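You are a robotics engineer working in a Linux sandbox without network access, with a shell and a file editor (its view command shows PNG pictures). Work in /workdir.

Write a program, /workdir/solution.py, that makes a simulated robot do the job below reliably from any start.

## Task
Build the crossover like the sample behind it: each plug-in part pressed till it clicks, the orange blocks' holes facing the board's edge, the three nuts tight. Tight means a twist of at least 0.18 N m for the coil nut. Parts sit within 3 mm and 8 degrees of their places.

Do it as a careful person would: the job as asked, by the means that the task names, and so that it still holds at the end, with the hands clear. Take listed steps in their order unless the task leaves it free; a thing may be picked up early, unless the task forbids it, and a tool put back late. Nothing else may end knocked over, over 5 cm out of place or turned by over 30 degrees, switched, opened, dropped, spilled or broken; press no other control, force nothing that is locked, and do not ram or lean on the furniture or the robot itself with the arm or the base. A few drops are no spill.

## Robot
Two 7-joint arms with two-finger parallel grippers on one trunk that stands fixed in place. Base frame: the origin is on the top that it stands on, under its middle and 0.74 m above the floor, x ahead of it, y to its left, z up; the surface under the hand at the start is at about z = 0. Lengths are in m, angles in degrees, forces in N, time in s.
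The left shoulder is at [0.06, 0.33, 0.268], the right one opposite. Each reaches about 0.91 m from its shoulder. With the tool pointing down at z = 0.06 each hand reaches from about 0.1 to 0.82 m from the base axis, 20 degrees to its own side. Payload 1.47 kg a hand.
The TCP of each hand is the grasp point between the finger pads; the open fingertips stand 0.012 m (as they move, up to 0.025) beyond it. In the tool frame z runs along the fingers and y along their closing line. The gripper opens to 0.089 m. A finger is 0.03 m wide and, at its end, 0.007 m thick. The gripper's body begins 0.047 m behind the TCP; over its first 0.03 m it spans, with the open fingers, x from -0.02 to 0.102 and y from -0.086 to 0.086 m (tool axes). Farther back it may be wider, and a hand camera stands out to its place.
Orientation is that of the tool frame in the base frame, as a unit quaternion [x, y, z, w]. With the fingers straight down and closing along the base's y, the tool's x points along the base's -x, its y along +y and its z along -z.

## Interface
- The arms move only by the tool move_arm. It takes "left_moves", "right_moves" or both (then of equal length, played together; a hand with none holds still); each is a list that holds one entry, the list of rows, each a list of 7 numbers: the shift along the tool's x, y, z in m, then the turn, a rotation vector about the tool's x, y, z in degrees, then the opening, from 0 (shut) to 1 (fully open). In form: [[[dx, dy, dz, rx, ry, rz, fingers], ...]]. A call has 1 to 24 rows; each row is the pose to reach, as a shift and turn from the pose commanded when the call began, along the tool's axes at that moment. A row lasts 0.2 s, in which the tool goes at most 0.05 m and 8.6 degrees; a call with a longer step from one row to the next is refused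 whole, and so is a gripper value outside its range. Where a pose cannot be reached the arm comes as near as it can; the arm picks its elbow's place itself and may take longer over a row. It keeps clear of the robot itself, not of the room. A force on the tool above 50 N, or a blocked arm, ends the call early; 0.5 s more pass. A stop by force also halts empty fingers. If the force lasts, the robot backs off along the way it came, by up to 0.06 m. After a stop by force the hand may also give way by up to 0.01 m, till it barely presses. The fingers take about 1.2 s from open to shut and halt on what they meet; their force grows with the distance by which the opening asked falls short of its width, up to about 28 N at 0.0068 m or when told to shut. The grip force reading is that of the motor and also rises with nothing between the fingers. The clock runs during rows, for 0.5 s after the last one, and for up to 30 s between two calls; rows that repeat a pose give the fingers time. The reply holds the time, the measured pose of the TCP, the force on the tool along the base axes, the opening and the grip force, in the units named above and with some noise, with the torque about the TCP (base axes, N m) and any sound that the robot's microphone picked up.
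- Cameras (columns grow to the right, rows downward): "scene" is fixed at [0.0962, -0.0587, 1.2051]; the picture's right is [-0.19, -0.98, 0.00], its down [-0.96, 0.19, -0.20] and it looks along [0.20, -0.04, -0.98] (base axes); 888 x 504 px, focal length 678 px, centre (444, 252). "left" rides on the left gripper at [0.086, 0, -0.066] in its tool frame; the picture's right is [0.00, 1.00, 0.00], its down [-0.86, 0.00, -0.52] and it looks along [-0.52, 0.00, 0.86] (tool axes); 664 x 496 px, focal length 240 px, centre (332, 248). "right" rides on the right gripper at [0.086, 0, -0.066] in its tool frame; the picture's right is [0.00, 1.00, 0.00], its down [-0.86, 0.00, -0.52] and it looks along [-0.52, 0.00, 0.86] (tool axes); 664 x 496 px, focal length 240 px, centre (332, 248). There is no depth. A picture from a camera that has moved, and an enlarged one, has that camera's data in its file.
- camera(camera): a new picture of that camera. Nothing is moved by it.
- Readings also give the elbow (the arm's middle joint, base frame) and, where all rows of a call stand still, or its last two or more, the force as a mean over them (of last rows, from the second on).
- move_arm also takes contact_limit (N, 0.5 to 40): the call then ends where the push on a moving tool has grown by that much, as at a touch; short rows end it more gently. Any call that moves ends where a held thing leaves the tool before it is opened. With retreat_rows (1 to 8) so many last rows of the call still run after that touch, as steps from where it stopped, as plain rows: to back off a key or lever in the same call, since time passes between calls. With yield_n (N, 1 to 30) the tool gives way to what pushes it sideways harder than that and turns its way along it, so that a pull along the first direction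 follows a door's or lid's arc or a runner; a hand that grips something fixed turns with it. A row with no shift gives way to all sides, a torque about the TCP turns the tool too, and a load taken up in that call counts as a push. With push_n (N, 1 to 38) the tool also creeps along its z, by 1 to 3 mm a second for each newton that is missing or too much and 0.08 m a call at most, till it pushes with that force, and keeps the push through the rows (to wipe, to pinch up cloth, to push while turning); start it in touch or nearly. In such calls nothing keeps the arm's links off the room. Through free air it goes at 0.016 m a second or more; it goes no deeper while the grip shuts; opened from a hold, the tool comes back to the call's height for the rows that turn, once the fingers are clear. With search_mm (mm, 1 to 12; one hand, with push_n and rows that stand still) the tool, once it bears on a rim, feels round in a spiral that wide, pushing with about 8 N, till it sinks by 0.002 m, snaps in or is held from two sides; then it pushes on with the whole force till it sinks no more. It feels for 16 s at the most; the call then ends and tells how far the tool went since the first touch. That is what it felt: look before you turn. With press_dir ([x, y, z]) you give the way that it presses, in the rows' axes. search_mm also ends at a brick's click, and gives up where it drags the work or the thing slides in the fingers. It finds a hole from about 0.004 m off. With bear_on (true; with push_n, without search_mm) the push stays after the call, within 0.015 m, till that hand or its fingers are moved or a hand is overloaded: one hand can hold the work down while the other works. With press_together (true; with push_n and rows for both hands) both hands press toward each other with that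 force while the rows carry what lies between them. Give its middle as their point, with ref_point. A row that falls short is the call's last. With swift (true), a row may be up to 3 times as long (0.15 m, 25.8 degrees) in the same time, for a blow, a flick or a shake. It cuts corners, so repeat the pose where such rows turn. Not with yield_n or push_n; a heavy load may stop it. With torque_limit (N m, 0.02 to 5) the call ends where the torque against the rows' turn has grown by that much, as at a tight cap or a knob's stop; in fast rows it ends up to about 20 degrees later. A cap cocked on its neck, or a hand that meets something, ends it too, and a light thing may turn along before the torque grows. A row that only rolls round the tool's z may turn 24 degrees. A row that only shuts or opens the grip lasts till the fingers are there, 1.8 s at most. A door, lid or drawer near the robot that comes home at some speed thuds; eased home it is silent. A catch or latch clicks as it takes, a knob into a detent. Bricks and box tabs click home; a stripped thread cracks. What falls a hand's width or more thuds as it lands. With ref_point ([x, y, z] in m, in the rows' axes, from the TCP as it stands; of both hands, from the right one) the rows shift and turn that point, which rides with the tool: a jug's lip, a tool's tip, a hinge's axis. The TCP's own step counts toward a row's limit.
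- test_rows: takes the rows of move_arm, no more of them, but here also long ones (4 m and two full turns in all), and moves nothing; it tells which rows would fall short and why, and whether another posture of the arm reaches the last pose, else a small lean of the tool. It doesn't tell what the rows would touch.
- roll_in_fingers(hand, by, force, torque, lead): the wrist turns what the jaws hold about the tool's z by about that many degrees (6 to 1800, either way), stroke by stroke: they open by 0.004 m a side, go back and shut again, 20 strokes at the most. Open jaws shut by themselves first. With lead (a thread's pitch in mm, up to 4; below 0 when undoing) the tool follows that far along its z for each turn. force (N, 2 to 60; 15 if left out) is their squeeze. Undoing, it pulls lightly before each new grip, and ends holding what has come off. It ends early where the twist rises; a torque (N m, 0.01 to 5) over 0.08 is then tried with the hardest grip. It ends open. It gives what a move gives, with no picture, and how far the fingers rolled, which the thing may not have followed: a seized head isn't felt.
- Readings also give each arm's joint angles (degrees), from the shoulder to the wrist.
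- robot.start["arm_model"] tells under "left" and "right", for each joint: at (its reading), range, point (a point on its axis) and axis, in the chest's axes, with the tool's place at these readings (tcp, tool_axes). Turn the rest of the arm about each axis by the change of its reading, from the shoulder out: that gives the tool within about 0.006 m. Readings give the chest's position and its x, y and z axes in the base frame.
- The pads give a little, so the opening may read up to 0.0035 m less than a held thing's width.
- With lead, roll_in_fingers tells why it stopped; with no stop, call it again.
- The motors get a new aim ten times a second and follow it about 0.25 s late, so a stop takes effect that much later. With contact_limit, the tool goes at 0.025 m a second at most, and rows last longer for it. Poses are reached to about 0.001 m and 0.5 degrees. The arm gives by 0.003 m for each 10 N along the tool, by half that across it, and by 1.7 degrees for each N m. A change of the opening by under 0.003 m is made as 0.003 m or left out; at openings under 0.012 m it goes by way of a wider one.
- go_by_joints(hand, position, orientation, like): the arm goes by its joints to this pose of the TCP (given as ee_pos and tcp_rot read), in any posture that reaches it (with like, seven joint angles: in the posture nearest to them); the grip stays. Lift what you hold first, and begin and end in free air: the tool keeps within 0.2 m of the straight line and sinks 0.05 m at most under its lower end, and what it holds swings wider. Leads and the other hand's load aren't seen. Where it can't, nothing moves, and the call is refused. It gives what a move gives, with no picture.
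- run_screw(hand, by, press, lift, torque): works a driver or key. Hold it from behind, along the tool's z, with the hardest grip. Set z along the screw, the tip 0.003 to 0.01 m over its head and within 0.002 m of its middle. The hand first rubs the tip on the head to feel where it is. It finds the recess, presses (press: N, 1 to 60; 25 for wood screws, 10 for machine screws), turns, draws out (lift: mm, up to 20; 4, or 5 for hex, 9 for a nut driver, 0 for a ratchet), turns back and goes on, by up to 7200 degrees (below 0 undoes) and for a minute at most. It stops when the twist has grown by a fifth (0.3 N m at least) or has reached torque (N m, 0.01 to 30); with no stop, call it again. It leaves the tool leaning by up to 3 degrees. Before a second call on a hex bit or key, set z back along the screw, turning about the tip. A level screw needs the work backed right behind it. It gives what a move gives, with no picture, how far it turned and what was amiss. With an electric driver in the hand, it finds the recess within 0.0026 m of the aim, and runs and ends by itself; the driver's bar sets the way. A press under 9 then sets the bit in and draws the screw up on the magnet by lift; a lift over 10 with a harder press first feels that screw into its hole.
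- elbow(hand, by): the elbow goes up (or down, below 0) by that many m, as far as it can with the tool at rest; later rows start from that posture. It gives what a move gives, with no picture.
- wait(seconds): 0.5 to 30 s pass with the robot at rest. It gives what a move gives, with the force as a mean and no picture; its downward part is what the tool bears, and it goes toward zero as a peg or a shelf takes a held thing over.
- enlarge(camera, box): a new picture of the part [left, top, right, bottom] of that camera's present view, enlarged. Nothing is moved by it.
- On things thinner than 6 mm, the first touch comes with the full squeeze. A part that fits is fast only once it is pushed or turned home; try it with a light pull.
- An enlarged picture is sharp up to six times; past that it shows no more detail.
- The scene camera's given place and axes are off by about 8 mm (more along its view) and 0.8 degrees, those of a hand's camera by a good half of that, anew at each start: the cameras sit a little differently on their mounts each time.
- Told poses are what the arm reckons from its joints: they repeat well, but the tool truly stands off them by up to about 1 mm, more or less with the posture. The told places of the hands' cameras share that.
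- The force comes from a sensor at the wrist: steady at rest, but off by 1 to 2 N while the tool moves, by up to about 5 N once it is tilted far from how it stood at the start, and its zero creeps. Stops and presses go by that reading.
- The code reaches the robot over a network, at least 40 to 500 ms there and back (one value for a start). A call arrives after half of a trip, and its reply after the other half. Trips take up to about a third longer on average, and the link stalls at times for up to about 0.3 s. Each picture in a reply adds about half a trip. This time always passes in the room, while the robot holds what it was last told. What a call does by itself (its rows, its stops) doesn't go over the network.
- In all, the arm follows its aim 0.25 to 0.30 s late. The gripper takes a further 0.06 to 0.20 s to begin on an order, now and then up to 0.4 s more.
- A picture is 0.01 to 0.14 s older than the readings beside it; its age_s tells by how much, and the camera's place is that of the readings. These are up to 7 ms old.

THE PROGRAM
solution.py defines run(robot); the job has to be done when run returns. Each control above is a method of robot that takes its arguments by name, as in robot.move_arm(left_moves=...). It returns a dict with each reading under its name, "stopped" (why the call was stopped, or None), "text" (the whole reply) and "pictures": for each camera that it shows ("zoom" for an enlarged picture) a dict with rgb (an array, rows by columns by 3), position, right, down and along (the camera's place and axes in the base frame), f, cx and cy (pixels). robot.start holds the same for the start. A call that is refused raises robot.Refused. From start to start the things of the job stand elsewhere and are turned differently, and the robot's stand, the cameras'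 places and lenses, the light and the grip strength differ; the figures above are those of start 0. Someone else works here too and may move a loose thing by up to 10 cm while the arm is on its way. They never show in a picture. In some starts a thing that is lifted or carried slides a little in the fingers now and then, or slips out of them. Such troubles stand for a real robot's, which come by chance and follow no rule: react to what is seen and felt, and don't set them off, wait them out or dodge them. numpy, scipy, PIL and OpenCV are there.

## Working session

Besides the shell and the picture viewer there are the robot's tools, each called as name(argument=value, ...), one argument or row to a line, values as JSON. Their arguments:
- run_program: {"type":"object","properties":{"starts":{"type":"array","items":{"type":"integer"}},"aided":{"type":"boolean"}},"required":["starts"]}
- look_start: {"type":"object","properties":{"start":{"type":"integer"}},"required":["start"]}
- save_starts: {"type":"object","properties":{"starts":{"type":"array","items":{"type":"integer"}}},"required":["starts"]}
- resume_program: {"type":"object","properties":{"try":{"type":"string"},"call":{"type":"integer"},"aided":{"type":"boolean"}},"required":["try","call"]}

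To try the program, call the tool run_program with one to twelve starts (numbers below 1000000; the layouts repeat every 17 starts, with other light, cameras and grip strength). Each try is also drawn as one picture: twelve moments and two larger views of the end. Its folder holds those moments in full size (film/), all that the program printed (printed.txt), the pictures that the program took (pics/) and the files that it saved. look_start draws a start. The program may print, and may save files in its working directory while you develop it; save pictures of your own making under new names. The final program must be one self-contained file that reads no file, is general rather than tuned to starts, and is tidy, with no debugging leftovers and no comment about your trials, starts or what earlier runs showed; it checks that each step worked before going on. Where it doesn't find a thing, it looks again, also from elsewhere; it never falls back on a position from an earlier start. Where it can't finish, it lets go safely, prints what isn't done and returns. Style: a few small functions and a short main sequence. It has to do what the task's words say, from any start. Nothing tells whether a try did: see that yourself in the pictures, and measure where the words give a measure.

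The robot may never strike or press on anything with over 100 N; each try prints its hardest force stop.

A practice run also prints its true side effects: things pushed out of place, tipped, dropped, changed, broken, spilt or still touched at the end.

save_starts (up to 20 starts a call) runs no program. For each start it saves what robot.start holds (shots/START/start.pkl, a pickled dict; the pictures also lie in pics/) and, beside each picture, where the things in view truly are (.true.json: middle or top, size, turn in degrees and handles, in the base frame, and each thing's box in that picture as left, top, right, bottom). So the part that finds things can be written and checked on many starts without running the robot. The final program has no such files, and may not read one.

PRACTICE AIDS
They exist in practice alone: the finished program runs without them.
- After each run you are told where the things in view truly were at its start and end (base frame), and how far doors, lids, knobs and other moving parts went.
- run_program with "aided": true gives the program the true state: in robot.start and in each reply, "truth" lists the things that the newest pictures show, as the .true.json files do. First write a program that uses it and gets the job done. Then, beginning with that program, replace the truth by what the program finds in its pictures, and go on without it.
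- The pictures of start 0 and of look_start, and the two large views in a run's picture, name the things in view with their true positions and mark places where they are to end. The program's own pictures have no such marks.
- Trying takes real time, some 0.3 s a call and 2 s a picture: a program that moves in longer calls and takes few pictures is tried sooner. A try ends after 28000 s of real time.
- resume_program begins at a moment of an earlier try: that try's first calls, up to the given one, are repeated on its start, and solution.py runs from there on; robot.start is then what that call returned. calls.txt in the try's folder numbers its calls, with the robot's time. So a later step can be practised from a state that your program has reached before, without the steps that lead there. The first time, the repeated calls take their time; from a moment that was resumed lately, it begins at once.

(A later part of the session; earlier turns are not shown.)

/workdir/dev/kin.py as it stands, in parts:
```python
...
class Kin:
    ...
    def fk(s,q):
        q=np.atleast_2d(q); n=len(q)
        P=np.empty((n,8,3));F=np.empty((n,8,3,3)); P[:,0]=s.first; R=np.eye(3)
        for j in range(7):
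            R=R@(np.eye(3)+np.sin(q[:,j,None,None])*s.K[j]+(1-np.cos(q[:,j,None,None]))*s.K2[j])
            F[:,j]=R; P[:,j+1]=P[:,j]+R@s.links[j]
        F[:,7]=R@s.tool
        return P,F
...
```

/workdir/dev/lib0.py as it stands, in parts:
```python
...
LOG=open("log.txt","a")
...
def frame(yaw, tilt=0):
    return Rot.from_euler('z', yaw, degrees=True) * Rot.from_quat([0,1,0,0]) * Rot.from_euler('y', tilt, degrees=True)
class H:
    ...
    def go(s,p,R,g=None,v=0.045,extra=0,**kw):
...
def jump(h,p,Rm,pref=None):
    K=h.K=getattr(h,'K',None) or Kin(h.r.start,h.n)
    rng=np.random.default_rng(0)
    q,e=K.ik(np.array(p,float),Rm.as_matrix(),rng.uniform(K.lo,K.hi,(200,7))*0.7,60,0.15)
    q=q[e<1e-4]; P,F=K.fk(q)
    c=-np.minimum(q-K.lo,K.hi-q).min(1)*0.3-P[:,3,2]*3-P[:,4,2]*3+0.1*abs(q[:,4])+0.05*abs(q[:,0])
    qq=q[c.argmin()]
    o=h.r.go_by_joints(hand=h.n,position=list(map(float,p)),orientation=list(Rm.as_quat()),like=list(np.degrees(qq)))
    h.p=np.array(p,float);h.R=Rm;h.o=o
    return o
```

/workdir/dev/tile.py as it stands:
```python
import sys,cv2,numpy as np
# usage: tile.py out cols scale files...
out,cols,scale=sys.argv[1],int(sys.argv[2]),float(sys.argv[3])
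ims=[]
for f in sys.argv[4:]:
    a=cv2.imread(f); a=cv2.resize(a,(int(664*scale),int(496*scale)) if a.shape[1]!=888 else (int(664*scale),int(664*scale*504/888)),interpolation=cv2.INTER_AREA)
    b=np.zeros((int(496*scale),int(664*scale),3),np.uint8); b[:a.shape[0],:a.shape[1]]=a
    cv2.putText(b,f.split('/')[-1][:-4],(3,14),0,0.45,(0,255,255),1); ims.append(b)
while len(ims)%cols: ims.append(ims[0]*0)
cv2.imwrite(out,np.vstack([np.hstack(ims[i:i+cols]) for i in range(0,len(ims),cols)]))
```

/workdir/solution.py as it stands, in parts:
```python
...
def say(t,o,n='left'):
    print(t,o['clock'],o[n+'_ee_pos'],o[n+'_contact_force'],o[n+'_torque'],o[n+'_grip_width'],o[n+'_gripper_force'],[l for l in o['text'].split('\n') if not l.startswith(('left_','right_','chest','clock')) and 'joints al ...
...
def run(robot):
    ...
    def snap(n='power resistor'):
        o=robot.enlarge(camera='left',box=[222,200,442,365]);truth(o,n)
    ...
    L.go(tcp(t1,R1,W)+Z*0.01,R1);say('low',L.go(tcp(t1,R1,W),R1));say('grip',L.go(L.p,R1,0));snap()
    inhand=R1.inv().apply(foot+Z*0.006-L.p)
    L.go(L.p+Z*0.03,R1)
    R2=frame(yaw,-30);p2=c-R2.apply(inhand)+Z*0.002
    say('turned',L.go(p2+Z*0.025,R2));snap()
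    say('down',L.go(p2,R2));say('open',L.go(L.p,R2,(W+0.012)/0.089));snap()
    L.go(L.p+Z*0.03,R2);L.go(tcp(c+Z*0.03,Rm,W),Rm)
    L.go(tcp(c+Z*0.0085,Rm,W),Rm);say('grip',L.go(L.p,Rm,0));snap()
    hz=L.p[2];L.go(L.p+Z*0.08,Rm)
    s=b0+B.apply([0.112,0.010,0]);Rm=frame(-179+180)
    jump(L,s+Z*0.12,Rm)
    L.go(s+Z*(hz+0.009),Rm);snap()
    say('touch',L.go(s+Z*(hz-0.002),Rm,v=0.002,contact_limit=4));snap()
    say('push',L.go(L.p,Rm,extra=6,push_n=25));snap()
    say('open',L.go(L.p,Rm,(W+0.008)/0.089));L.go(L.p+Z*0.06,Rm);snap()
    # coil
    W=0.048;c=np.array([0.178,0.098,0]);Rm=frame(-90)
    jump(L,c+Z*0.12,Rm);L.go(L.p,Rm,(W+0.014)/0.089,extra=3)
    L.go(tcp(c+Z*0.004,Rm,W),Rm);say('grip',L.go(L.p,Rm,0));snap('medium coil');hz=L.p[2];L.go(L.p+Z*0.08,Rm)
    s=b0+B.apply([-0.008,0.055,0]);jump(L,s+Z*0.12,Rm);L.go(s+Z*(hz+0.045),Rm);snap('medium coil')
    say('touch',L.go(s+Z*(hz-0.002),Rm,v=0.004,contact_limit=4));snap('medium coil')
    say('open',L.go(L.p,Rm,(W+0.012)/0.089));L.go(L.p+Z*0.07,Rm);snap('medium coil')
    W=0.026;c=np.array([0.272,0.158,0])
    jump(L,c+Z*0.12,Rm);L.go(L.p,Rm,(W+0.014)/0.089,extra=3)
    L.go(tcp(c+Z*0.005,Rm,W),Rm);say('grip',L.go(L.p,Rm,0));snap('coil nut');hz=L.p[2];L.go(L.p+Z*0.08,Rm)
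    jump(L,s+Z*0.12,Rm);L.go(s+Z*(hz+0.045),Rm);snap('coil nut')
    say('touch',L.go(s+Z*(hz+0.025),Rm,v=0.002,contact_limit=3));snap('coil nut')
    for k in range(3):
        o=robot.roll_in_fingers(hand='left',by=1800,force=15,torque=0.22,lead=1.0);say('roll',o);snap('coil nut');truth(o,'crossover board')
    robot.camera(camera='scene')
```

```bash
cd /workdir; R=$(ls -d runs/* | tail -1); cut -c1-420 $R/log.txt; python3 dev/tile.py view/a.png 5 0.5 $(ls $R/pics/*zoom.png)
```

```text
grip 13.2 [0.4285, 0.1821, 0.0252] [0.0, 0.1, 0.6] [-0.02, 0.01, 0.0] 0.0479 27.4 []
    [([0.153, -0.379, 0.006], -31.0, 90), ([0.429, 0.182, 0.006], -16.0, 90)]
open 19.0 [0.3303, 0.4494, 0.0258] [-0.1, 0.1, 0.0] [-0.01, -0.01, 0.0] 0.06 0.1 []
    [([0.153, -0.379, 0.006], -31.0, 90), ([0.331, 0.45, 0.006], 30.0, 90)]
low 24.7 [0.3394, 0.434, 0.0264] [0.1, -0.3, 0.3] [0.02, -0.04, 0.02] 0.06 0.2 []
grip 26.6 [0.3396, 0.434, 0.0268] [0.0, -0.1, 0.2] [0.02, -0.04, 0.03] 0.0479 27.2 []
    [([0.153, -0.379, 0.006], -31.0, 90), ([0.331, 0.45, 0.006], 30.0, 90)]
turned 30.7 [0.3198, 0.4678, 0.0549] [-0.3, -0.1, -0.3] [0.0, -0.04, 0.0] 0.0479 27.1 []
    [([0.153, -0.379, 0.006], -31.0, 90), ([0.331, 0.451, 0.038], 30.0, 0)]
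down 31.7 [0.3196, 0.4693, 0.03] [-0.1, 0.3, 0.2] [0.01, 0.02, -0.01] 0.0479 27.2 []
open 32.9 [0.3196, 0.4685, 0.0298] [-0.2, 0.3, 0.4] [-0.02, 0.0, -0.01] 0.06 0.1 []
    [([0.153, -0.379, 0.006], -31.0, 90), ([0.33, 0.451, 0.01], 30.0, 0)]
grip 38.4 [0.3302, 0.4502, 0.0318] [-0.3, -0.3, 0.5] [0.04, -0.05, 0.0] 0.0479 26.9 []
    [([0.153, -0.379, 0.006], -31.0, 90), ([0.33, 0.451, 0.01], 30.0, 0)]
  ! left  0.0978 [0.3366, -0.1663, 0.0527] [0.1, 0.1, 0.0] 0.0 []
    [([0.153, -0.379, 0.006], -31.0, 90), ([0.269, -0.148, 0.016], -134.0, 90)]
  ! left stopped in row 20 (left hand): the force on the tool changed 0.0659 [0.3131, -0.1886, 0.0478] [0.7, 0.7, 0.7] 0.0 []
touch 49.6 [0.3131, -0.1886, 0.0478] [0.7, 0.7, 0.7] [0.0, -0.01, 0.0] 0.0 20.8 ["stopped in row 20 (left hand): the force on the tool changed by as much as was asked; the commanded pose now lies on the row's line, as far along as the tool got"]
    [([0.153, -0.379, 0.006], -31.0, 90), ([0.269, -0.148, 0.016], -134.0, 90)]
  ! left  0.0142 [0.3134, -0.1898, 0.0337] [-3.5, 11.3, 24.4] 0.0 []
push 52.2 [0.3134, -0.1898, 0.0337] [-3.5, 11.3, 24.4] [0.33, 0.22, -0.02] 0.0 21.5 []
    [([0.153, -0.379, 0.006], -31.0, 90), ([0.269, -0.148, 0.016], -134.0, 90)]
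  ! left stopped in row 1 (left hand): the force on the tool passed i 0.0085 [0.3129, -0.1813, 0.0339] [-0.2, 1.5, 0.8] 0.0456 ['stops so far: 1, the hardest at 54 N', 'stopped in row 1 (left hand): the force on the tool passed its limit at 54 N (the readings are from after the stop); the commanded pose is now the measured one']
open 54.3 [0.3129, -0.1813, 0.0339] [-0.2, 1.5, 0.8] [-0.15, -0.02, 0.01] 0.0456 1.2 ['stops so far: 1, the hardest at 54 N', 'stopped in row 1 (left hand): the force on the tool passed its limit at 54 N (the readings are from after the stop); the commanded pose is now the measured one']
    [([0.153, -0.379, 0.006], -31.0, 90), ([0.269, -0.159, 0.016], -135.0, 90)]
grip 66.2 [0.1776, 0.0984, 0.0273] [0.1, -0.3, 0.2] [0.02, 0.02, 0.02] 0.0471 27.1 ['stops so far: 1, the hardest at 54 N']
    [([0.178, 0.098, 0.014], 33.0, 0)]
    [([0.309, -0.112, 0.068], 33.0, 0)]
  ! left stopped in row 4 (left hand): the force on the tool changed  0.0388 [0.3083, -0.1122, 0.0736] [0.1, -0.1, -1.7] 0.0471 ['stops so far: 1, the hardest at 54 N']
touch 72.2 [0.3083, -0.1122, 0.0736] [0.1, -0.1, -1.7] [0.04, -0.01, 0.01] 0.0471 27.3 ['stops so far: 1, the hardest at 54 N', "stopped in row 4 (left hand): the force on the tool changed by as much as was asked; the commanded pose now lies on the row's line, as far along as the tool got"]
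    [([0.309, -0.112, 0.06], 33.0, 1)]
open 73.7 [0.3085, -0.1125, 0.0737] [0.0, -0.1, 0.3] [0.03, -0.01, 0.0] 0.0597 0.1 ['stops so far: 1, the hardest at 54 N']
    [([0.307, -0.096, 0.034], -5.0, 90)]
grip 81.0 [0.2721, 0.1581, 0.0305] [0.1, -0.5, 0.2] [0.08, 0.03, 0.0] 0.0255 27.7 ['stops so far: 1, the hardest at 54 N']
    [([0.372, 0.061, 0.009], -75.0, 0), ([0.272, 0.158, 0.009], -109.0, 0), ([0.401, 0.27, 0.009], -167.0, 0)]
    [([0.372, 0.061, 0.009], -75.0, 0), ([0.309, -0.113, 0.065], -106.0, 4), ([0.401, 0.27, 0.009], -167.0, 0)]
  ! left stopped in row 2 (left hand): the force on the tool changed  0.0213 [0.3082, -0.112, 0.0861] [-0.2, -0.2, 1.2] 0.0251 ['stops so far: 1, the hardest at 54 N']
touch 86.3 [0.3082, -0.112, 0.0861] [-0.2, -0.2, 1.2] [0.07, -0.03, 0.0] 0.0251 28.3 ['stops so far: 1, the hardest at 54 N', "stopped in row 2 (left hand): the force on the tool changed by as much as was asked; the commanded pose now lies on the row's line, as far along as the tool got"]
    [([0.372, 0.061, 0.009], -75.0, 0), ([0.308, -0.112, 0.065], -106.0, 4), ([0.401, 0.27, 0.009], -167.0, 0)]
roll 109.0 [0.3072, -0.1122, 0.0835] [0.0, 0.0, 0.2] [0.01, -0.01, -0.01] 0.0 22.5 ['stops so far: 1, the hardest at 54 N', 'fingers rolled: 310.0', 'strokes: 2', 'stopped: the grip shut on nothing']
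    [([0.372, 0.061, 0.009], -75.0, 0), ([0.34, -0.119, 0.023], 178.0, 90), ([0.401, 0.27, 0.009], -167.0, 0)]
    [([0.246, -0.134, 0.026], -91.0, 0)]
roll 111.3 [0.3072, -0.1122, 0.0835] [0.1, -0.1, 0.4] [0.02, 0.0, 0.0] 0.0 23.1 ['stops so far: 1, the hardest at 54 N', 'fingers rolled: 0.0', 'strokes: 0', 'stopped: the jaws are shut, and hold nothing']
    [([0.372, 0.061, 0.009], -75.0, 0), ([0.34, -0.119, 0.023], 178.0, 90), ([0.401, 0.27, 0.009], -167.0, 0)]
    [([0.246, -0.134, 0.026], -91.0, 0)]
roll 113.7 [0.3072, -0.1122, 0.0835] [0.1, -0.2, 0.4] [0.04, 0.0, 0.0] 0.0 22.6 ['stops so far: 1, the hardest at 54 N', 'fingers rolled: 0.0', 'strokes: 0', 'stopped: the jaws are shut, and hold nothing']
    [([0.372, 0.061, 0.009], -75.0, 0), ([0.34, -0.119, 0.023], 178.0, 90), ([0.401, 0.27, 0.009], -167.0, 0)]
    [([0.246, -0.134, 0.026], -91.0, 0)]
```

View /workdir/view/a.png

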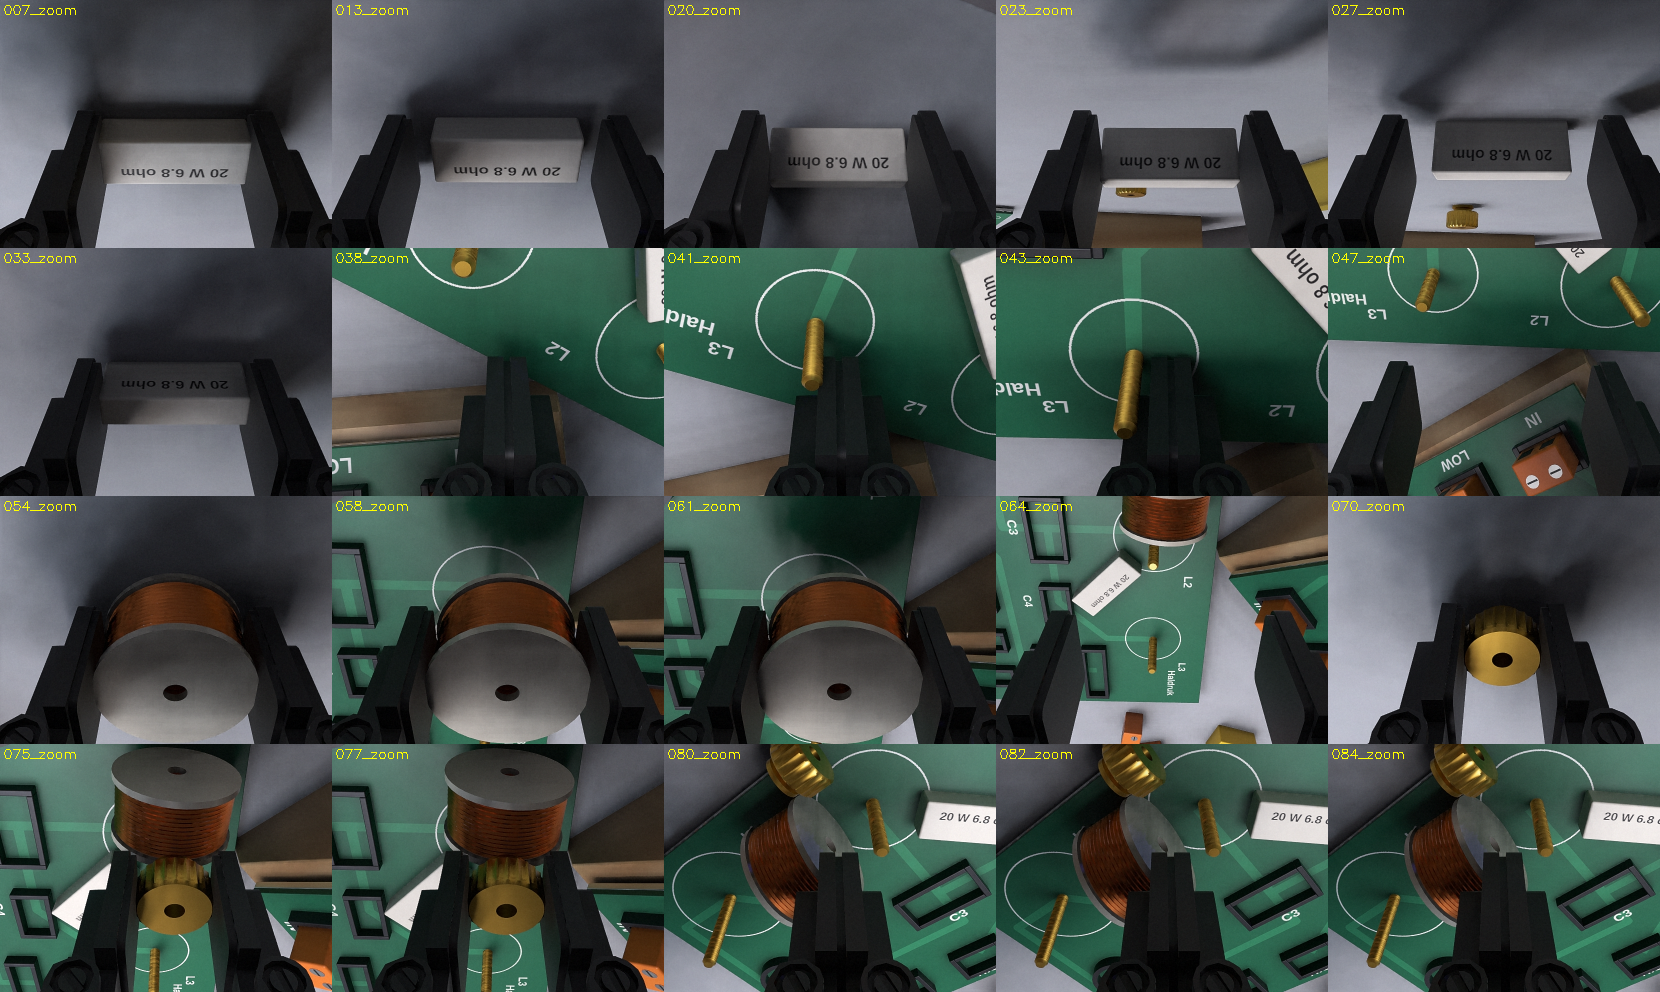

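```bash
cd /workdir; python3 - <<'E'
s=open('dev/lib0.py').read()
s=s.replace("    h.p=np.array(p,float);h.R=Rm;h.o=o\n","    h.p=np.array(p,float);h.R=Rm;h.o=o\n    if o['stopped'] or np.linalg.norm(o[h.n+'_ee_pos']-h.p)>0.004:\n        print('JUMP',o['text'],file=LOG,flush=True); raise SystemExit\n")
open('dev/lib0.py','w').write(s)
E
sed -n 28,40p runs/009_start0/calls.txt
```

```text
28 39.6 s move_arm
29 43.8 s go_by_joints
30 44.8 s move_arm
31 44.9 s enlarge
32 49.6 s move_arm
33 49.8 s enlarge
34 52.2 s move_arm
35 52.4 s enlarge
36 54.3 s move_arm
37 55.3 s move_arm
38 55.4 s enlarge
39 61.2 s go_by_joints
40 62.8 s move_arm
```

run_program(
  starts=[0],
  aided=true,
)

```text
start 0: the program ran to its end; ended at 45 s after 29 calls; force stops 0; side effects: none; picture: runs/010_start0/film.png
truly, at the start (base frame, m): crossover board middle [0.253, -0.121, 0.026], turned -89.0 degrees; large coil middle [0.107, -0.129, 0.016], turned -177.0 degrees; medium coil middle [0.178, 0.098, 0.014], turned 33.0 degrees; small coil middle [0.165, 0.265, 0.011], turned 178.0 degrees; coil nut middle [0.372, 0.061, 0.009], turned -75.0 degrees; coil nut middle [0.272, 0.158, 0.009], turned -109.0 degrees; coil nut middle [0.401, 0.27, 0.009], turned -167.0 degrees; round capacitor middle [0.339, -0.521, 0.013], turned 37.0 degrees; film capacitor middle [0.371, -0.349, 0.009], turned 159.0 degrees; film capacitor middle [0.423, -0.497, 0.007], turned -168.0 degrees; power resistor middle [0.153, -0.379, 0.006], turned -31.0 degrees; power resistor middle [0.429, 0.182, 0.006], turned -16.0 degrees; terminal block middle [0.107, -0.243, 0.011], turned -88.0 degrees; terminal block middle [0.278, -0.323, 0.011], turned -101.0 degrees; terminal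 block middle [0.295, -0.366, 0.008], turned -167.0 degrees; level link middle [0.349, -0.585, 0.007], turned -33.0 degrees
truly, at the end (base frame, m): crossover board middle [0.243, -0.124, 0.026], turned -91.0 degrees; large coil middle [0.107, -0.129, 0.016], turned -177.0 degrees; medium coil middle [0.178, 0.098, 0.014], turned 33.0 degrees; small coil middle [0.165, 0.265, 0.011], turned 178.0 degrees; coil nut middle [0.372, 0.061, 0.009], turned -75.0 degrees; coil nut middle [0.272, 0.158, 0.009], turned -109.0 degrees; coil nut middle [0.401, 0.27, 0.009], turned -167.0 degrees; round capacitor middle [0.339, -0.521, 0.013], turned 37.0 degrees; film capacitor middle [0.371, -0.349, 0.009], turned 159.0 degrees; film capacitor middle [0.423, -0.497, 0.007], turned -168.0 degrees; power resistor middle [0.153, -0.379, 0.006], turned -31.0 degrees; power resistor middle [0.332, -0.177, 0.019], turned 76.0 degrees; terminal block middle [0.107, -0.243, 0.011], turned -88.0 degrees; terminal block middle [0.278, -0.323, 0.011], turned -101.0 degrees; terminal block middle [0.295, -0.366, 0.008], turned -167.0 degrees; level link middle [0.349, -0.585, 0.007], turned -33.0 degrees
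```

```bash
cd /workdir; R=$(ls -d runs/* | tail -1); tail -n +13 $R/log.txt | grep -v '^right' | cut -c1-420 
```

```text
grip 39.1 [0.3298, 0.4501, 0.032] [-0.1, -0.1, 0.5] [0.02, 0.0, 0.0] 0.0479 27.3 []
    [([0.153, -0.379, 0.006], -31.0, 90), ([0.33, 0.451, 0.01], 30.0, 0)]
JUMP clock: 44.5
left_ee_pos: [0.3265, -0.1764, 0.1319]
left_tcp_rot: [-0.239, 0.971, 0.004, -0.006]
left_contact_force: [-0.9, 0.4, -1.0]
left_torque: [-0.06, -0.08, 0.0]
left_grip_width: 0.0255
left_gripper_force: 1.7
left_joint angles: [39.3, 27.8, 26.7, 99.1, -13.8, 57.1, -81.3]
left_elbow: [0.1829, 0.1993, 0.5048]
chest position: [0.0001, -0.0001, 0.2682]
chest axes: [[1.0, -0.0003, -0.0001], [0.0003, 1.0, 0.0], [0.0001, 0.0, 1.0]]
heard: thud
stopped (left hand): the held thing left the tool; the commanded pose is now the measured one
```

```bash
cd /workdir; sed -i 's/L.go(L.p+Z\*0.08,Rm)/L.go(L.p+Z*0.15,Rm)/g; s/jump(L,s+Z\*0.12,Rm)/jump(L,s+Z*0.18,Rm)/g; s/jump(L,c+Z\*0.12,Rm)/jump(L,c+Z*0.16,Rm)/g; s/L.go(L.p+Z\*0.0[67],Rm);snap/L.go(L.p+Z*0.12,Rm);snap/' solution.py
python3 - <<'E'
s=open('/workdir/solution.py').read()
s=s.replace("""v=0.004,contact_limit=4));snap('medium coil')
""","""v=0.004,contact_limit=4));snap('medium coil')
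    if L.p[2]>s[2]+hz+0.005:
        say('search',L.go(L.p,Rm,extra=3,push_n=8,search_mm=4));snap('medium coil')
        say('touch',L.go([*L.p[:2],s[2]+hz-0.002],Rm,v=0.004,contact_limit=4))
    s[:2]=L.p[:2]
""").replace("""v=0.002,contact_limit=4));snap()
""","""v=0.002,contact_limit=4));snap()
    if L.p[2]>s[2]+hz+0.0045: say('search',L.go(L.p,Rm,extra=3,push_n=10,search_mm=4));snap()
""")
open('/workdir/solution.py','w').write(s)
E
```

```text
(no output)
```

run_program(
  starts=[0],
  aided=true,
)

```text
start 0: the program ran to its end; ended at 136 s after 73 calls; force stops 0; side effects: none; picture: runs/011_start0/film.png
truly, at the start (base frame, m): crossover board middle [0.253, -0.121, 0.026], turned -89.0 degrees; large coil middle [0.107, -0.129, 0.016], turned -177.0 degrees; medium coil middle [0.178, 0.098, 0.014], turned 33.0 degrees; small coil middle [0.165, 0.265, 0.011], turned 178.0 degrees; coil nut middle [0.372, 0.061, 0.009], turned -75.0 degrees; coil nut middle [0.272, 0.158, 0.009], turned -109.0 degrees; coil nut middle [0.401, 0.27, 0.009], turned -167.0 degrees; round capacitor middle [0.339, -0.521, 0.013], turned 37.0 degrees; film capacitor middle [0.371, -0.349, 0.009], turned 159.0 degrees; film capacitor middle [0.423, -0.497, 0.007], turned -168.0 degrees; power resistor middle [0.153, -0.379, 0.006], turned -31.0 degrees; power resistor middle [0.429, 0.182, 0.006], turned -16.0 degrees; terminal block middle [0.107, -0.243, 0.011], turned -88.0 degrees; terminal block middle [0.278, -0.323, 0.011], turned -101.0 degrees; terminal block middle [0.295, -0.366, 0.008], turned -167.0 degrees; level link middle [0.349, -0.585, 0.007], turned -33.0 degrees
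truly, at the end (base frame, m): crossover board middle [0.253, -0.121, 0.026], turned -89.0 degrees; large coil middle [0.107, -0.129, 0.016], turned -177.0 degrees; medium coil middle [0.213, 0.174, 0.014], turned 33.0 degrees; coil nut middle [0.372, 0.061, 0.009], turned -75.0 degrees; coil nut middle [0.338, -0.108, 0.018], turned -148.0 degrees; coil nut middle [0.401, 0.27, 0.009], turned -167.0 degrees; round capacitor middle [0.339, -0.521, 0.013], turned 37.0 degrees; film capacitor middle [0.371, -0.349, 0.009], turned 159.0 degrees; film capacitor middle [0.423, -0.497, 0.007], turned -168.0 degrees; power resistor middle [0.153, -0.379, 0.006], turned -31.0 degrees; power resistor middle [0.265, -0.233, 0.019], turned 91.0 degrees; terminal block middle [0.107, -0.243, 0.011], turned -88.0 degrees; terminal block middle [0.278, -0.323, 0.011], turned -101.0 degrees; terminal block middle [0.295, -0.366, 0.008], turned -167.0 degrees; level link middle [0.349, -0.585, 0.007], turned -33.0 degrees; sample crossover middle [0.549, -0.1, 0.082], turned -77.0 degrees
```

```bash
cd /workdir; R=$(ls -d runs/* | tail -1); tail -n +13 $R/log.txt | grep -v '^right\|^  !' | sed 's/: the force on the tool changed.*//' | cut -c1-420; python3 dev/tile.py view/a.png 5 0.5 $(ls $R/pics/*zoom.png | tail -n +7)
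```

```text
grip 37.3 [0.3296, 0.4503, 0.0313] [0.1, -0.2, 0.6] [0.04, 0.01, 0.0] 0.0479 26.7 []
    [([0.153, -0.379, 0.006], -31.0, 90), ([0.33, 0.451, 0.01], 30.0, 0)]
    [([0.153, -0.379, 0.006], -31.0, 90), ([0.265, -0.232, 0.028], 91.0, 0)]
touch 47.5 [0.2648, -0.2338, 0.0423] [0.0, 0.3, 1.0] [0.02, 0.0, 0.0] 0.0479 26.6 ["stopped in row 6 (left hand)
    [([0.153, -0.379, 0.006], -31.0, 90), ([0.265, -0.234, 0.02], 91.0, 0)]
push 49.7 [0.2648, -0.2332, 0.0408] [-3.9, 13.2, 25.0] [0.41, 0.09, -0.01] 0.0479 27.6 ['heard: snap']
    [([0.153, -0.379, 0.006], -31.0, 90), ([0.265, -0.233, 0.019], 91.0, 0)]
open 51.6 [0.265, -0.2338, 0.0351] [-1.4, 4.5, 12.9] [0.47, 0.09, 0.0] 0.0581 4.5 []
    [([0.153, -0.379, 0.006], -31.0, 90), ([0.265, -0.233, 0.019], 91.0, 0)]
grip 63.4 [0.178, 0.0982, 0.0275] [0.1, -0.1, 0.1] [0.04, 0.0, 0.0] 0.0 22.7 []
    [([0.213, 0.174, 0.014], 33.0, 0)]
    [([0.213, 0.174, 0.014], 33.0, 0)]
touch 71.1 [0.3082, -0.1121, 0.0705] [0.3, -0.2, 0.2] [0.04, 0.04, 0.0] 0.0 23.0 ["stopped in row 5 (left hand)
    [([0.213, 0.174, 0.014], 33.0, 0)]
search 88.5 [0.3102, -0.1127, 0.0706] [-2.9, 1.2, 7.5] [0.08, 0.09, 0.0] 0.0 22.7 ['the left tool went since the first touch: [0.0018, -0.0004, 0.0]']
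    [([0.213, 0.174, 0.014], 33.0, 0)]
touch 89.7 [0.3104, -0.1126, 0.0706] [-0.8, -0.1, 1.7] [0.05, 0.03, -0.01] 0.0 22.8 ["stopped in row 2 (left hand)
open 91.1 [0.3121, -0.1117, 0.0705] [-0.2, -0.3, 0.2] [0.06, -0.04, -0.02] 0.06 0.0 []
    [([0.213, 0.174, 0.014], 33.0, 0)]
grip 100.0 [0.2716, 0.158, 0.0308] [-0.3, -0.4, 0.4] [0.06, -0.03, 0.0] 0.0255 27.7 []
    [([0.372, 0.061, 0.009], -75.0, 0), ([0.272, 0.158, 0.009], -109.0, 0), ([0.401, 0.27, 0.009], -167.0, 0)]
    [([0.372, 0.061, 0.009], -75.0, 0), ([0.311, -0.112, 0.063], -109.0, 0), ([0.401, 0.27, 0.009], -167.0, 0)]
touch 108.2 [0.3106, -0.113, 0.0767] [0.2, 0.1, 0.6] [0.02, 0.03, -0.01] 0.0255 27.8 ["stopped in row 6 (left hand)
    [([0.372, 0.061, 0.009], -75.0, 0), ([0.311, -0.113, 0.055], -109.0, 0), ([0.401, 0.27, 0.009], -167.0, 0)]
roll 131.0 [0.3114, -0.1122, 0.0741] [-0.1, -0.1, 0.4] [0.03, -0.04, 0.0] 0.0 22.6 ['fingers rolled: 300.0', 'strokes: 2', 'stopped: the grip shut on nothing']
    [([0.372, 0.061, 0.009], -75.0, 0), ([0.338, -0.108, 0.018], -148.0, 180), ([0.401, 0.27, 0.009], -167.0, 0)]
    [([0.253, -0.121, 0.026], -89.0, 0)]
roll 133.3 [0.3114, -0.1122, 0.0741] [-0.3, -0.3, 0.5] [0.05, -0.06, 0.0] 0.0 22.8 ['fingers rolled: 0.0', 'strokes: 0', 'stopped: the jaws are shut, and hold nothing']
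    [([0.372, 0.061, 0.009], -75.0, 0), ([0.338, -0.108, 0.018], -148.0, 180), ([0.401, 0.27, 0.009], -167.0, 0)]
    [([0.253, -0.121, 0.026], -89.0, 0)]
roll 135.7 [0.3113, -0.1122, 0.0741] [-0.2, -0.3, 0.5] [0.05, -0.04, 0.0] 0.0 23.0 ['fingers rolled: 0.0', 'strokes: 0', 'stopped: the jaws are shut, and hold nothing']
    [([0.372, 0.061, 0.009], -75.0, 0), ([0.338, -0.108, 0.018], -148.0, 180), ([0.401, 0.27, 0.009], -167.0, 0)]
    [([0.253, -0.121, 0.026], -89.0, 0)]
```

View /workdir/view/a.png

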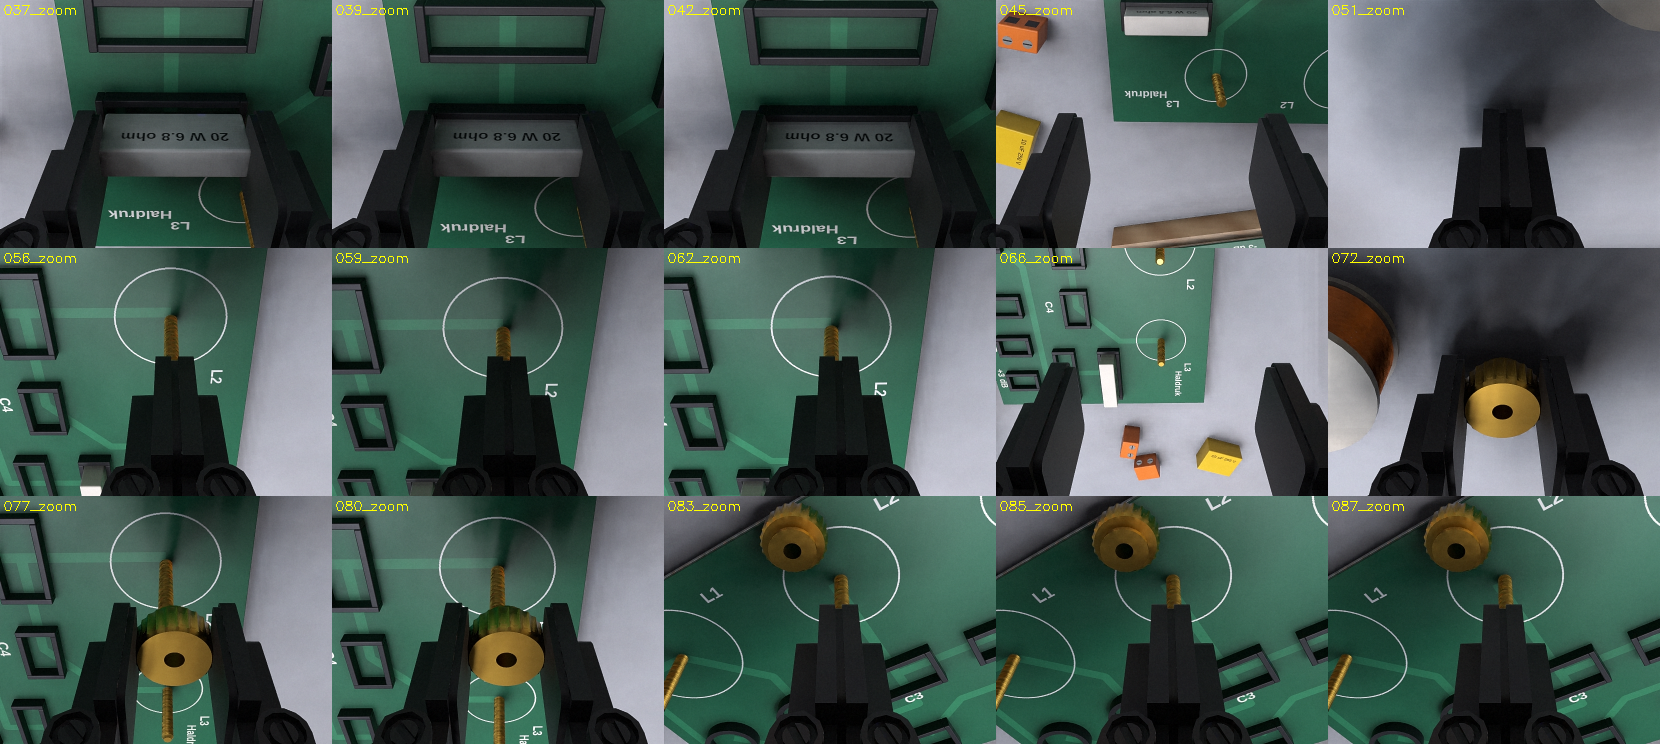

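```bash
cd /workdir
cat > solution.py <<'E'
import sys; sys.path.insert(0,'/workdir/dev')
from lib0 import *
tip=lambda w:-0.0297+np.sqrt(0.055**2-(w/2-0.009)**2)
Z=np.array([0,0,1.])
B=Rot.from_euler('z',-89,degrees=True);b0=np.array([0.253,-0.121,0.0096])
def say(t,o,n='left'):
    print(t,o['clock'],o[n+'_ee_pos'],o[n+'_contact_force'],o[n+'_torque'],o[n+'_grip_width'],o[n+'_gripper_force'],o[n+'_joint angles'][6],[l for l in o['text'].split('\n') if not l.startswith(('left_','right_','chest','clock')) and 'joints allow' not in l],round(time.time()%1000),file=LOG,flush=True)
def truth(o,name):
    T=[(t['centre'],t['yaw'],t['tilt']) for t in o['truth'] if t['name']==name]
    print('   ',T,file=LOG,flush=True);return T
def run(robot):
    L=H(robot,'left');R=H(robot,'right')
    jump(R,[0.2,-0.65,0.3],frame(-70))
    def tcp(tipc,Rm,w): return tipc-Rm.apply([0,0,tip(w)])
    def snap(n):
        o=robot.enlarge(camera='left',box=[222,200,442,365]);return truth(o,n)
    W=0.048;c=np.array([0.178,0.098,0]);Rm=frame(-90)
    jump(L,c+Z*0.16,Rm);L.go(L.p,Rm,(W+0.014)/0.089,extra=3)
    c=np.array(truth(robot.camera(camera='left'),'medium coil')[0][0])*[1,1,0]
    L.go(c+Z*0.1,Rm)
    L.go(tcp(c+Z*0.004,Rm,W),Rm);say('grip',L.go(L.p,Rm,0));snap('medium coil');hz=L.p[2];L.go(L.p+Z*0.15,Rm)
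    s=b0+B.apply([-0.008,0.055,0]);jump(L,s+Z*0.18,Rm);L.go(s+Z*(hz+0.042),Rm);snap('medium coil')
    say('touch',L.go(s+Z*(hz-0.002),Rm,v=0.004,contact_limit=4));snap('medium coil')
    if L.p[2]>s[2]+hz+0.005:
        say('search',L.go(L.p,Rm,extra=3,push_n=8,search_mm=4));snap('medium coil')
        say('touch',L.go([*L.p[:2],s[2]+hz-0.002],Rm,v=0.004,contact_limit=4))
    say('open',L.go(L.p+Z*0.002,Rm,(W+0.012)/0.089,extra=4));L.go(L.p+Z*0.12,Rm);snap('medium coil')
    W=0.026;c=np.array([0.272,0.158,0])
    jump(L,c+Z*0.16,Rm);L.go(L.p,Rm,(W+0.014)/0.089,extra=3)
    c=np.array(min(truth(robot.camera(camera='left'),'coil nut'),key=lambda t:np.linalg.norm(t[0]-c))[0])*[1,1,0]
    L.go(c+Z*0.1,Rm)
    L.go(tcp(c+Z*0.005,Rm,W),Rm);say('grip',L.go(L.p,Rm,0));snap('coil nut');hz=L.p[2];L.go(L.p+Z*0.15,Rm)
    jump(L,s+Z*0.18,Rm);L.go(s+Z*(hz+0.042),Rm);snap('coil nut')
    say('touch',L.go(s+Z*(hz+0.025),Rm,v=0.002,contact_limit=3));snap('coil nut')
    say('search',L.go(L.p,Rm,extra=3,push_n=6,search_mm=3));snap('coil nut')
    for k in range(3):
        o=robot.roll_in_fingers(hand='left',by=1800,force=15,torque=0.22,lead=1.0);say('roll',o);snap('coil nut');truth(o,'crossover board')
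        if 'nothing' in o['text']: break
E
```

```text
(no output)
```

run_program(
  starts=[0],
  aided=true,
)

```text
start 0: the program ran to its end; ended at 212 s after 38 calls; force stops 0; side effects: none; picture: runs/012_start0/film.png
truly, at the start (base frame, m): crossover board middle [0.253, -0.121, 0.026], turned -89.0 degrees; large coil middle [0.107, -0.129, 0.016], turned -177.0 degrees; medium coil middle [0.178, 0.098, 0.014], turned 33.0 degrees; small coil middle [0.165, 0.265, 0.011], turned 178.0 degrees; coil nut middle [0.372, 0.061, 0.009], turned -75.0 degrees; coil nut middle [0.272, 0.158, 0.009], turned -109.0 degrees; coil nut middle [0.401, 0.27, 0.009], turned -167.0 degrees; round capacitor middle [0.339, -0.521, 0.013], turned 37.0 degrees; film capacitor middle [0.371, -0.349, 0.009], turned 159.0 degrees; film capacitor middle [0.423, -0.497, 0.007], turned -168.0 degrees; power resistor middle [0.153, -0.379, 0.006], turned -31.0 degrees; power resistor middle [0.429, 0.182, 0.006], turned -16.0 degrees; terminal block middle [0.107, -0.243, 0.011], turned -88.0 degrees; terminal block middle [0.278, -0.323, 0.011], turned -101.0 degrees; terminal block middle [0.295, -0.366, 0.008], turned -167.0 degrees; level link middle [0.349, -0.585, 0.007], turned -33.0 degrees
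truly, at the end (base frame, m): crossover board middle [0.253, -0.12, 0.026], turned -89.0 degrees; large coil middle [0.107, -0.129, 0.016], turned -177.0 degrees; medium coil middle [0.308, -0.11, 0.023], turned 34.0 degrees; small coil middle [0.165, 0.265, 0.011], turned 178.0 degrees; coil nut middle [0.372, 0.061, 0.009], turned -75.0 degrees; coil nut middle [0.308, -0.111, 0.045], turned -147.0 degrees; coil nut middle [0.401, 0.27, 0.009], turned -167.0 degrees; round capacitor middle [0.339, -0.521, 0.013], turned 37.0 degrees; film capacitor middle [0.371, -0.349, 0.009], turned 159.0 degrees; film capacitor middle [0.423, -0.497, 0.007], turned -168.0 degrees; power resistor middle [0.153, -0.379, 0.006], turned -31.0 degrees; power resistor middle [0.429, 0.182, 0.006], turned -16.0 degrees; terminal block middle [0.107, -0.243, 0.011], turned -88.0 degrees; terminal block middle [0.278, -0.323, 0.011], turned -101.0 degrees; terminal block middle [0.295, -0.366, 0.008], turned -167.0 degrees; level link middle [0.349, -0.585, 0.007], turned -33.0 degrees
```

```bash
cd /workdir; R=$(ls -d runs/* | tail -1); cat $R/log.txt | grep -v '^right\|^  !' | sed 's/: the force on the tool changed.*//' | cut -c1-420; python3 dev/tile.py view/a.png 6 0.42 $(ls $R/pics/*zoom.png)
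```

```text
    [([0.178, 0.098, 0.014], 33.0, 0)]
grip 15.7 [0.1779, 0.0982, 0.027] [-0.1, 0.0, 0.1] [0.01, -0.01, -0.01] 0.0471 28.0 147.2 [] 338
    [([0.178, 0.098, 0.014], 33.0, 0)]
    [([0.309, -0.111, 0.065], 34.0, 0)]
touch 25.3 [0.3078, -0.1124, 0.0367] [-0.1, -0.1, -1.8] [-0.04, -0.01, 0.0] 0.0471 27.3 123.0 ["stopped in row 12 (left hand)
    [([0.308, -0.112, 0.023], 34.0, 0)]
open 27.1 [0.3078, -0.1124, 0.0381] [0.2, 0.1, 0.1] [-0.02, 0.03, 0.0] 0.0597 0.1 123.2 [] 351
    [([0.309, -0.112, 0.023], 34.0, 0)]
    [([0.372, 0.061, 0.009], -75.0, 0), ([0.272, 0.158, 0.009], -109.0, 0), ([0.401, 0.27, 0.009], -167.0, 0)]
grip 37.1 [0.2714, 0.1579, 0.03] [0.0, 0.1, 0.5] [0.01, 0.01, -0.01] 0.0255 28.2 126.6 [] 358
    [([0.372, 0.061, 0.009], -75.0, 0), ([0.272, 0.158, 0.009], -109.0, 0), ([0.401, 0.27, 0.009], -167.0, 0)]
    [([0.372, 0.061, 0.009], -75.0, 0), ([0.309, -0.112, 0.06], -109.0, 0), ([0.401, 0.27, 0.009], -167.0, 0)]
touch 45.3 [0.3078, -0.1122, 0.0727] [-0.2, 0.0, 0.3] [-0.01, 0.0, -0.02] 0.0251 28.2 125.6 ["stopped in row 7 (left hand)
    [([0.372, 0.061, 0.009], -75.0, 0), ([0.308, -0.113, 0.051], -108.0, 0), ([0.401, 0.27, 0.009], -167.0, 0)]
search 60.2 [0.3076, -0.11, 0.0722] [0.1, -0.7, 0.8] [0.03, 0.01, 0.0] 0.0251 27.6 124.8 ['the left tool went since the first touch: [-0.0003, 0.0024, -0.0004]', 'stopped in row 4 (left hand): it sank and bears again, or is held from two sides; the commanded pose is now the measured one'] 390
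    [([0.372, 0.061, 0.009], -75.0, 0), ([0.308, -0.11, 0.051], -106.0, 1), ([0.401, 0.27, 0.009], -167.0, 0)]
roll 125.5 [0.3083, -0.1105, 0.07] [-0.2, -0.2, 0.1] [0.04, -0.03, 0.01] 0.0384 0.0 -170.2 ['fingers rolled: 1200.0', 'strokes: 7'] 450
    [([0.372, 0.061, 0.009], -75.0, 0), ([0.308, -0.111, 0.048], 135.0, 0), ([0.401, 0.27, 0.009], -167.0, 0)]
    [([0.253, -0.12, 0.026], -89.0, 0)]
roll 187.3 [0.308, -0.1111, 0.0672] [0.0, -0.4, 0.0] [0.06, -0.01, 0.01] 0.0384 0.1 -161.6 ['fingers rolled: 890.0', 'strokes: 6'] 521
    [([0.372, 0.061, 0.009], -75.0, 0), ([0.308, -0.111, 0.045], -34.0, 0), ([0.401, 0.27, 0.009], -167.0, 0)]
    [([0.253, -0.12, 0.026], -89.0, 0)]
roll 211.3 [0.3076, -0.1101, 0.0669] [-0.2, -0.3, -0.1] [0.06, -0.05, 0.01] 0.0384 0.1 -46.1 ['fingers rolled: 86.0', 'strokes: 3', 'stopped: the twist at the wrist rose to the torque asked for'] 545
    [([0.372, 0.061, 0.009], -75.0, 0), ([0.308, -0.111, 0.045], -147.0, 0), ([0.401, 0.27, 0.009], -167.0, 0)]
    [([0.253, -0.12, 0.026], -89.0, 0)]
```

View /workdir/view/a.png

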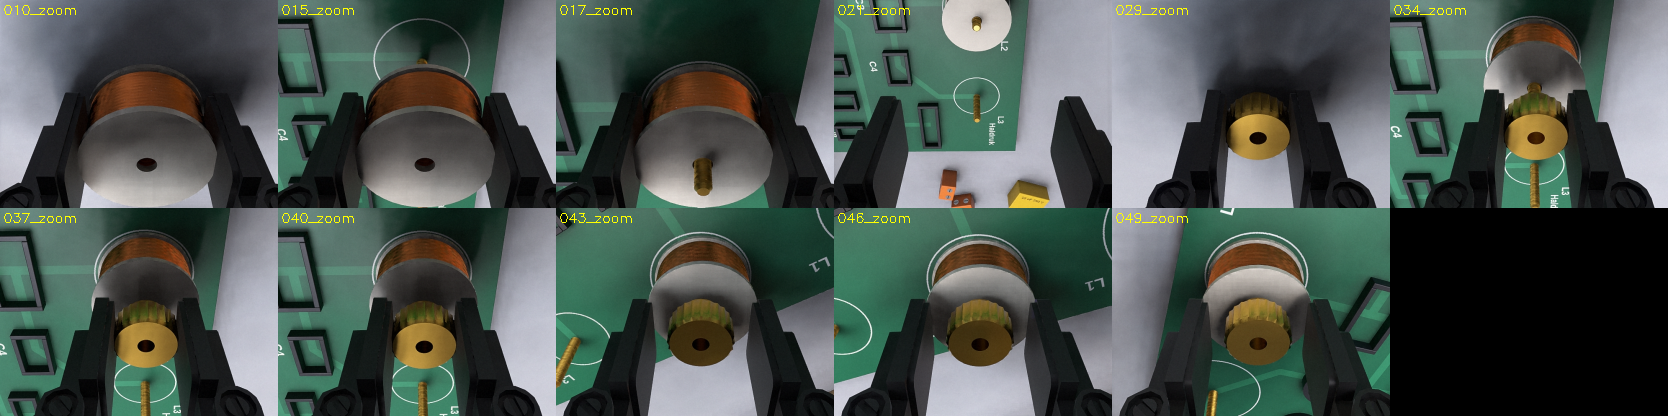

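```bash
cd /workdir
cat > solution.py <<'E'
import sys; sys.path.insert(0,'/workdir/dev')
from lib0 import *
def goq(h,q):
    K=Kin(h.r.start,h.n);P,F=K.fk(np.radians(q))
    h.p=P[0,7];h.R=Rot.from_matrix(F[0,7])
    return h.r.go_by_joints(hand=h.n,position=list(h.p),orientation=list(h.R.as_quat()),like=q)
def run(robot):
    L=H(robot,'left');R=H(robot,'right');out=[]
    def shot(c):
        o=robot.wait(seconds=0.5);out.append((o,robot.camera(camera=c)['pictures'][c]))
    goq(L,[-60,-30,0,120,0,80,-140])
    goq(R,[60,60,0,40,0,20,-140]);shot('scene')
    goq(R,[-30,-10,0,60,0,80,-140])
    jump(L,[0.36,-0.1,0.25],frame(-150,-45));shot('left')
    jump(L,[0.30,0.0,0.2],frame(170,-50));shot('left')
    goq(R,[-90,-10,0,60,0,80,-140])
    jump(L,[0.36,-0.25,0.25],frame(-90,-50));shot('left')
    jump(R,[0.3,-0.5,0.3],frame(0))
    jump(L,[0.02,0.16,0.5],frame(-100,-20));shot('left')
    pickle.dump(out,open('out.pkl','wb'))
E
cat > dev/t4.py <<'E'
import pickle,glob,cv2,numpy as np,sys
sys.path.insert(0,'dev');from kin import Kin
st=pickle.load(open('shots/0/start.pkl','rb'))
out=pickle.load(open(sorted(glob.glob('runs/*/out.pkl'))[-1],'rb'));ims=[]
exec(open('dev/spheres.py').read())
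for o,c in out:
    im=(255*(c['rgb']/255)**0.8).astype('u1')[:,:,::-1].copy()
    S=[]
    for n in ('left','right'):
        P,F=Kin(st,n).fk(np.radians(o[n+'_joint angles']))
        S+=[(P[0,j]+F[0,j]@np.array(v)/1e3,r/1e3) for j,*v,r in ARM]
    S+=[(np.array(v)/1e3,r/1e3) for *v,r in MAST]
    for p,r in S:
        d=p-c['position'];z=d@c['along']
        if z<r*2.2: continue
        a=np.cross(d,c['down']);a/=np.linalg.norm(a);b=np.cross(d,a);b/=np.linalg.norm(b);t=np.linspace(0,6.3,30)[:,None]
        D=d+r*(a*np.cos(t)+b*np.sin(t));z=D@c['along']
        cv2.polylines(im,[np.c_[c['cx']+c['f']*D@c['right']/z,c['cy']+c['f']*D@c['down']/z].astype('i4')],0,(0,0,255),1)
    b=np.zeros((504,888 if len(ims)%3==0 else 664,3),'u1');b[:im.shape[0],:im.shape[1]]=im;ims.append(b)
while len(ims)<6: ims.append(ims[1]*0)
cv2.imwrite('view/a.png',np.vstack([np.hstack([ims[0],ims[1]]),np.hstack([ims[3],ims[2]]),np.hstack([ims[0]*0,ims[4]])][:3 if len(out)>4 else 2]))
E
cat > dev/spheres.py <<'E'
ARM=[(0,0,0,-230,50),(0,0,0,-170,50),(0,0,0,-110,50),(0,0,0,-50,55),(0,0,0,0,55),(1,0,50,0,55),(1,0,-50,0,55),(1,0,0,150,55),(2,0,0,-70,50),(3,0,50,0,50),(3,0,-50,0,50),(4,0,0,-230,45),(4,0,0,-150,45),(5,0,0,0,45),(6,0,0,-90,45),(6,0,0,-20,42)]
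MAST=[(0,0,20,55),(0,0,100,40),(-30,0,200,25),(-30,0,400,25),(-30,0,600,25)]
E
```

```text
(no output)
```

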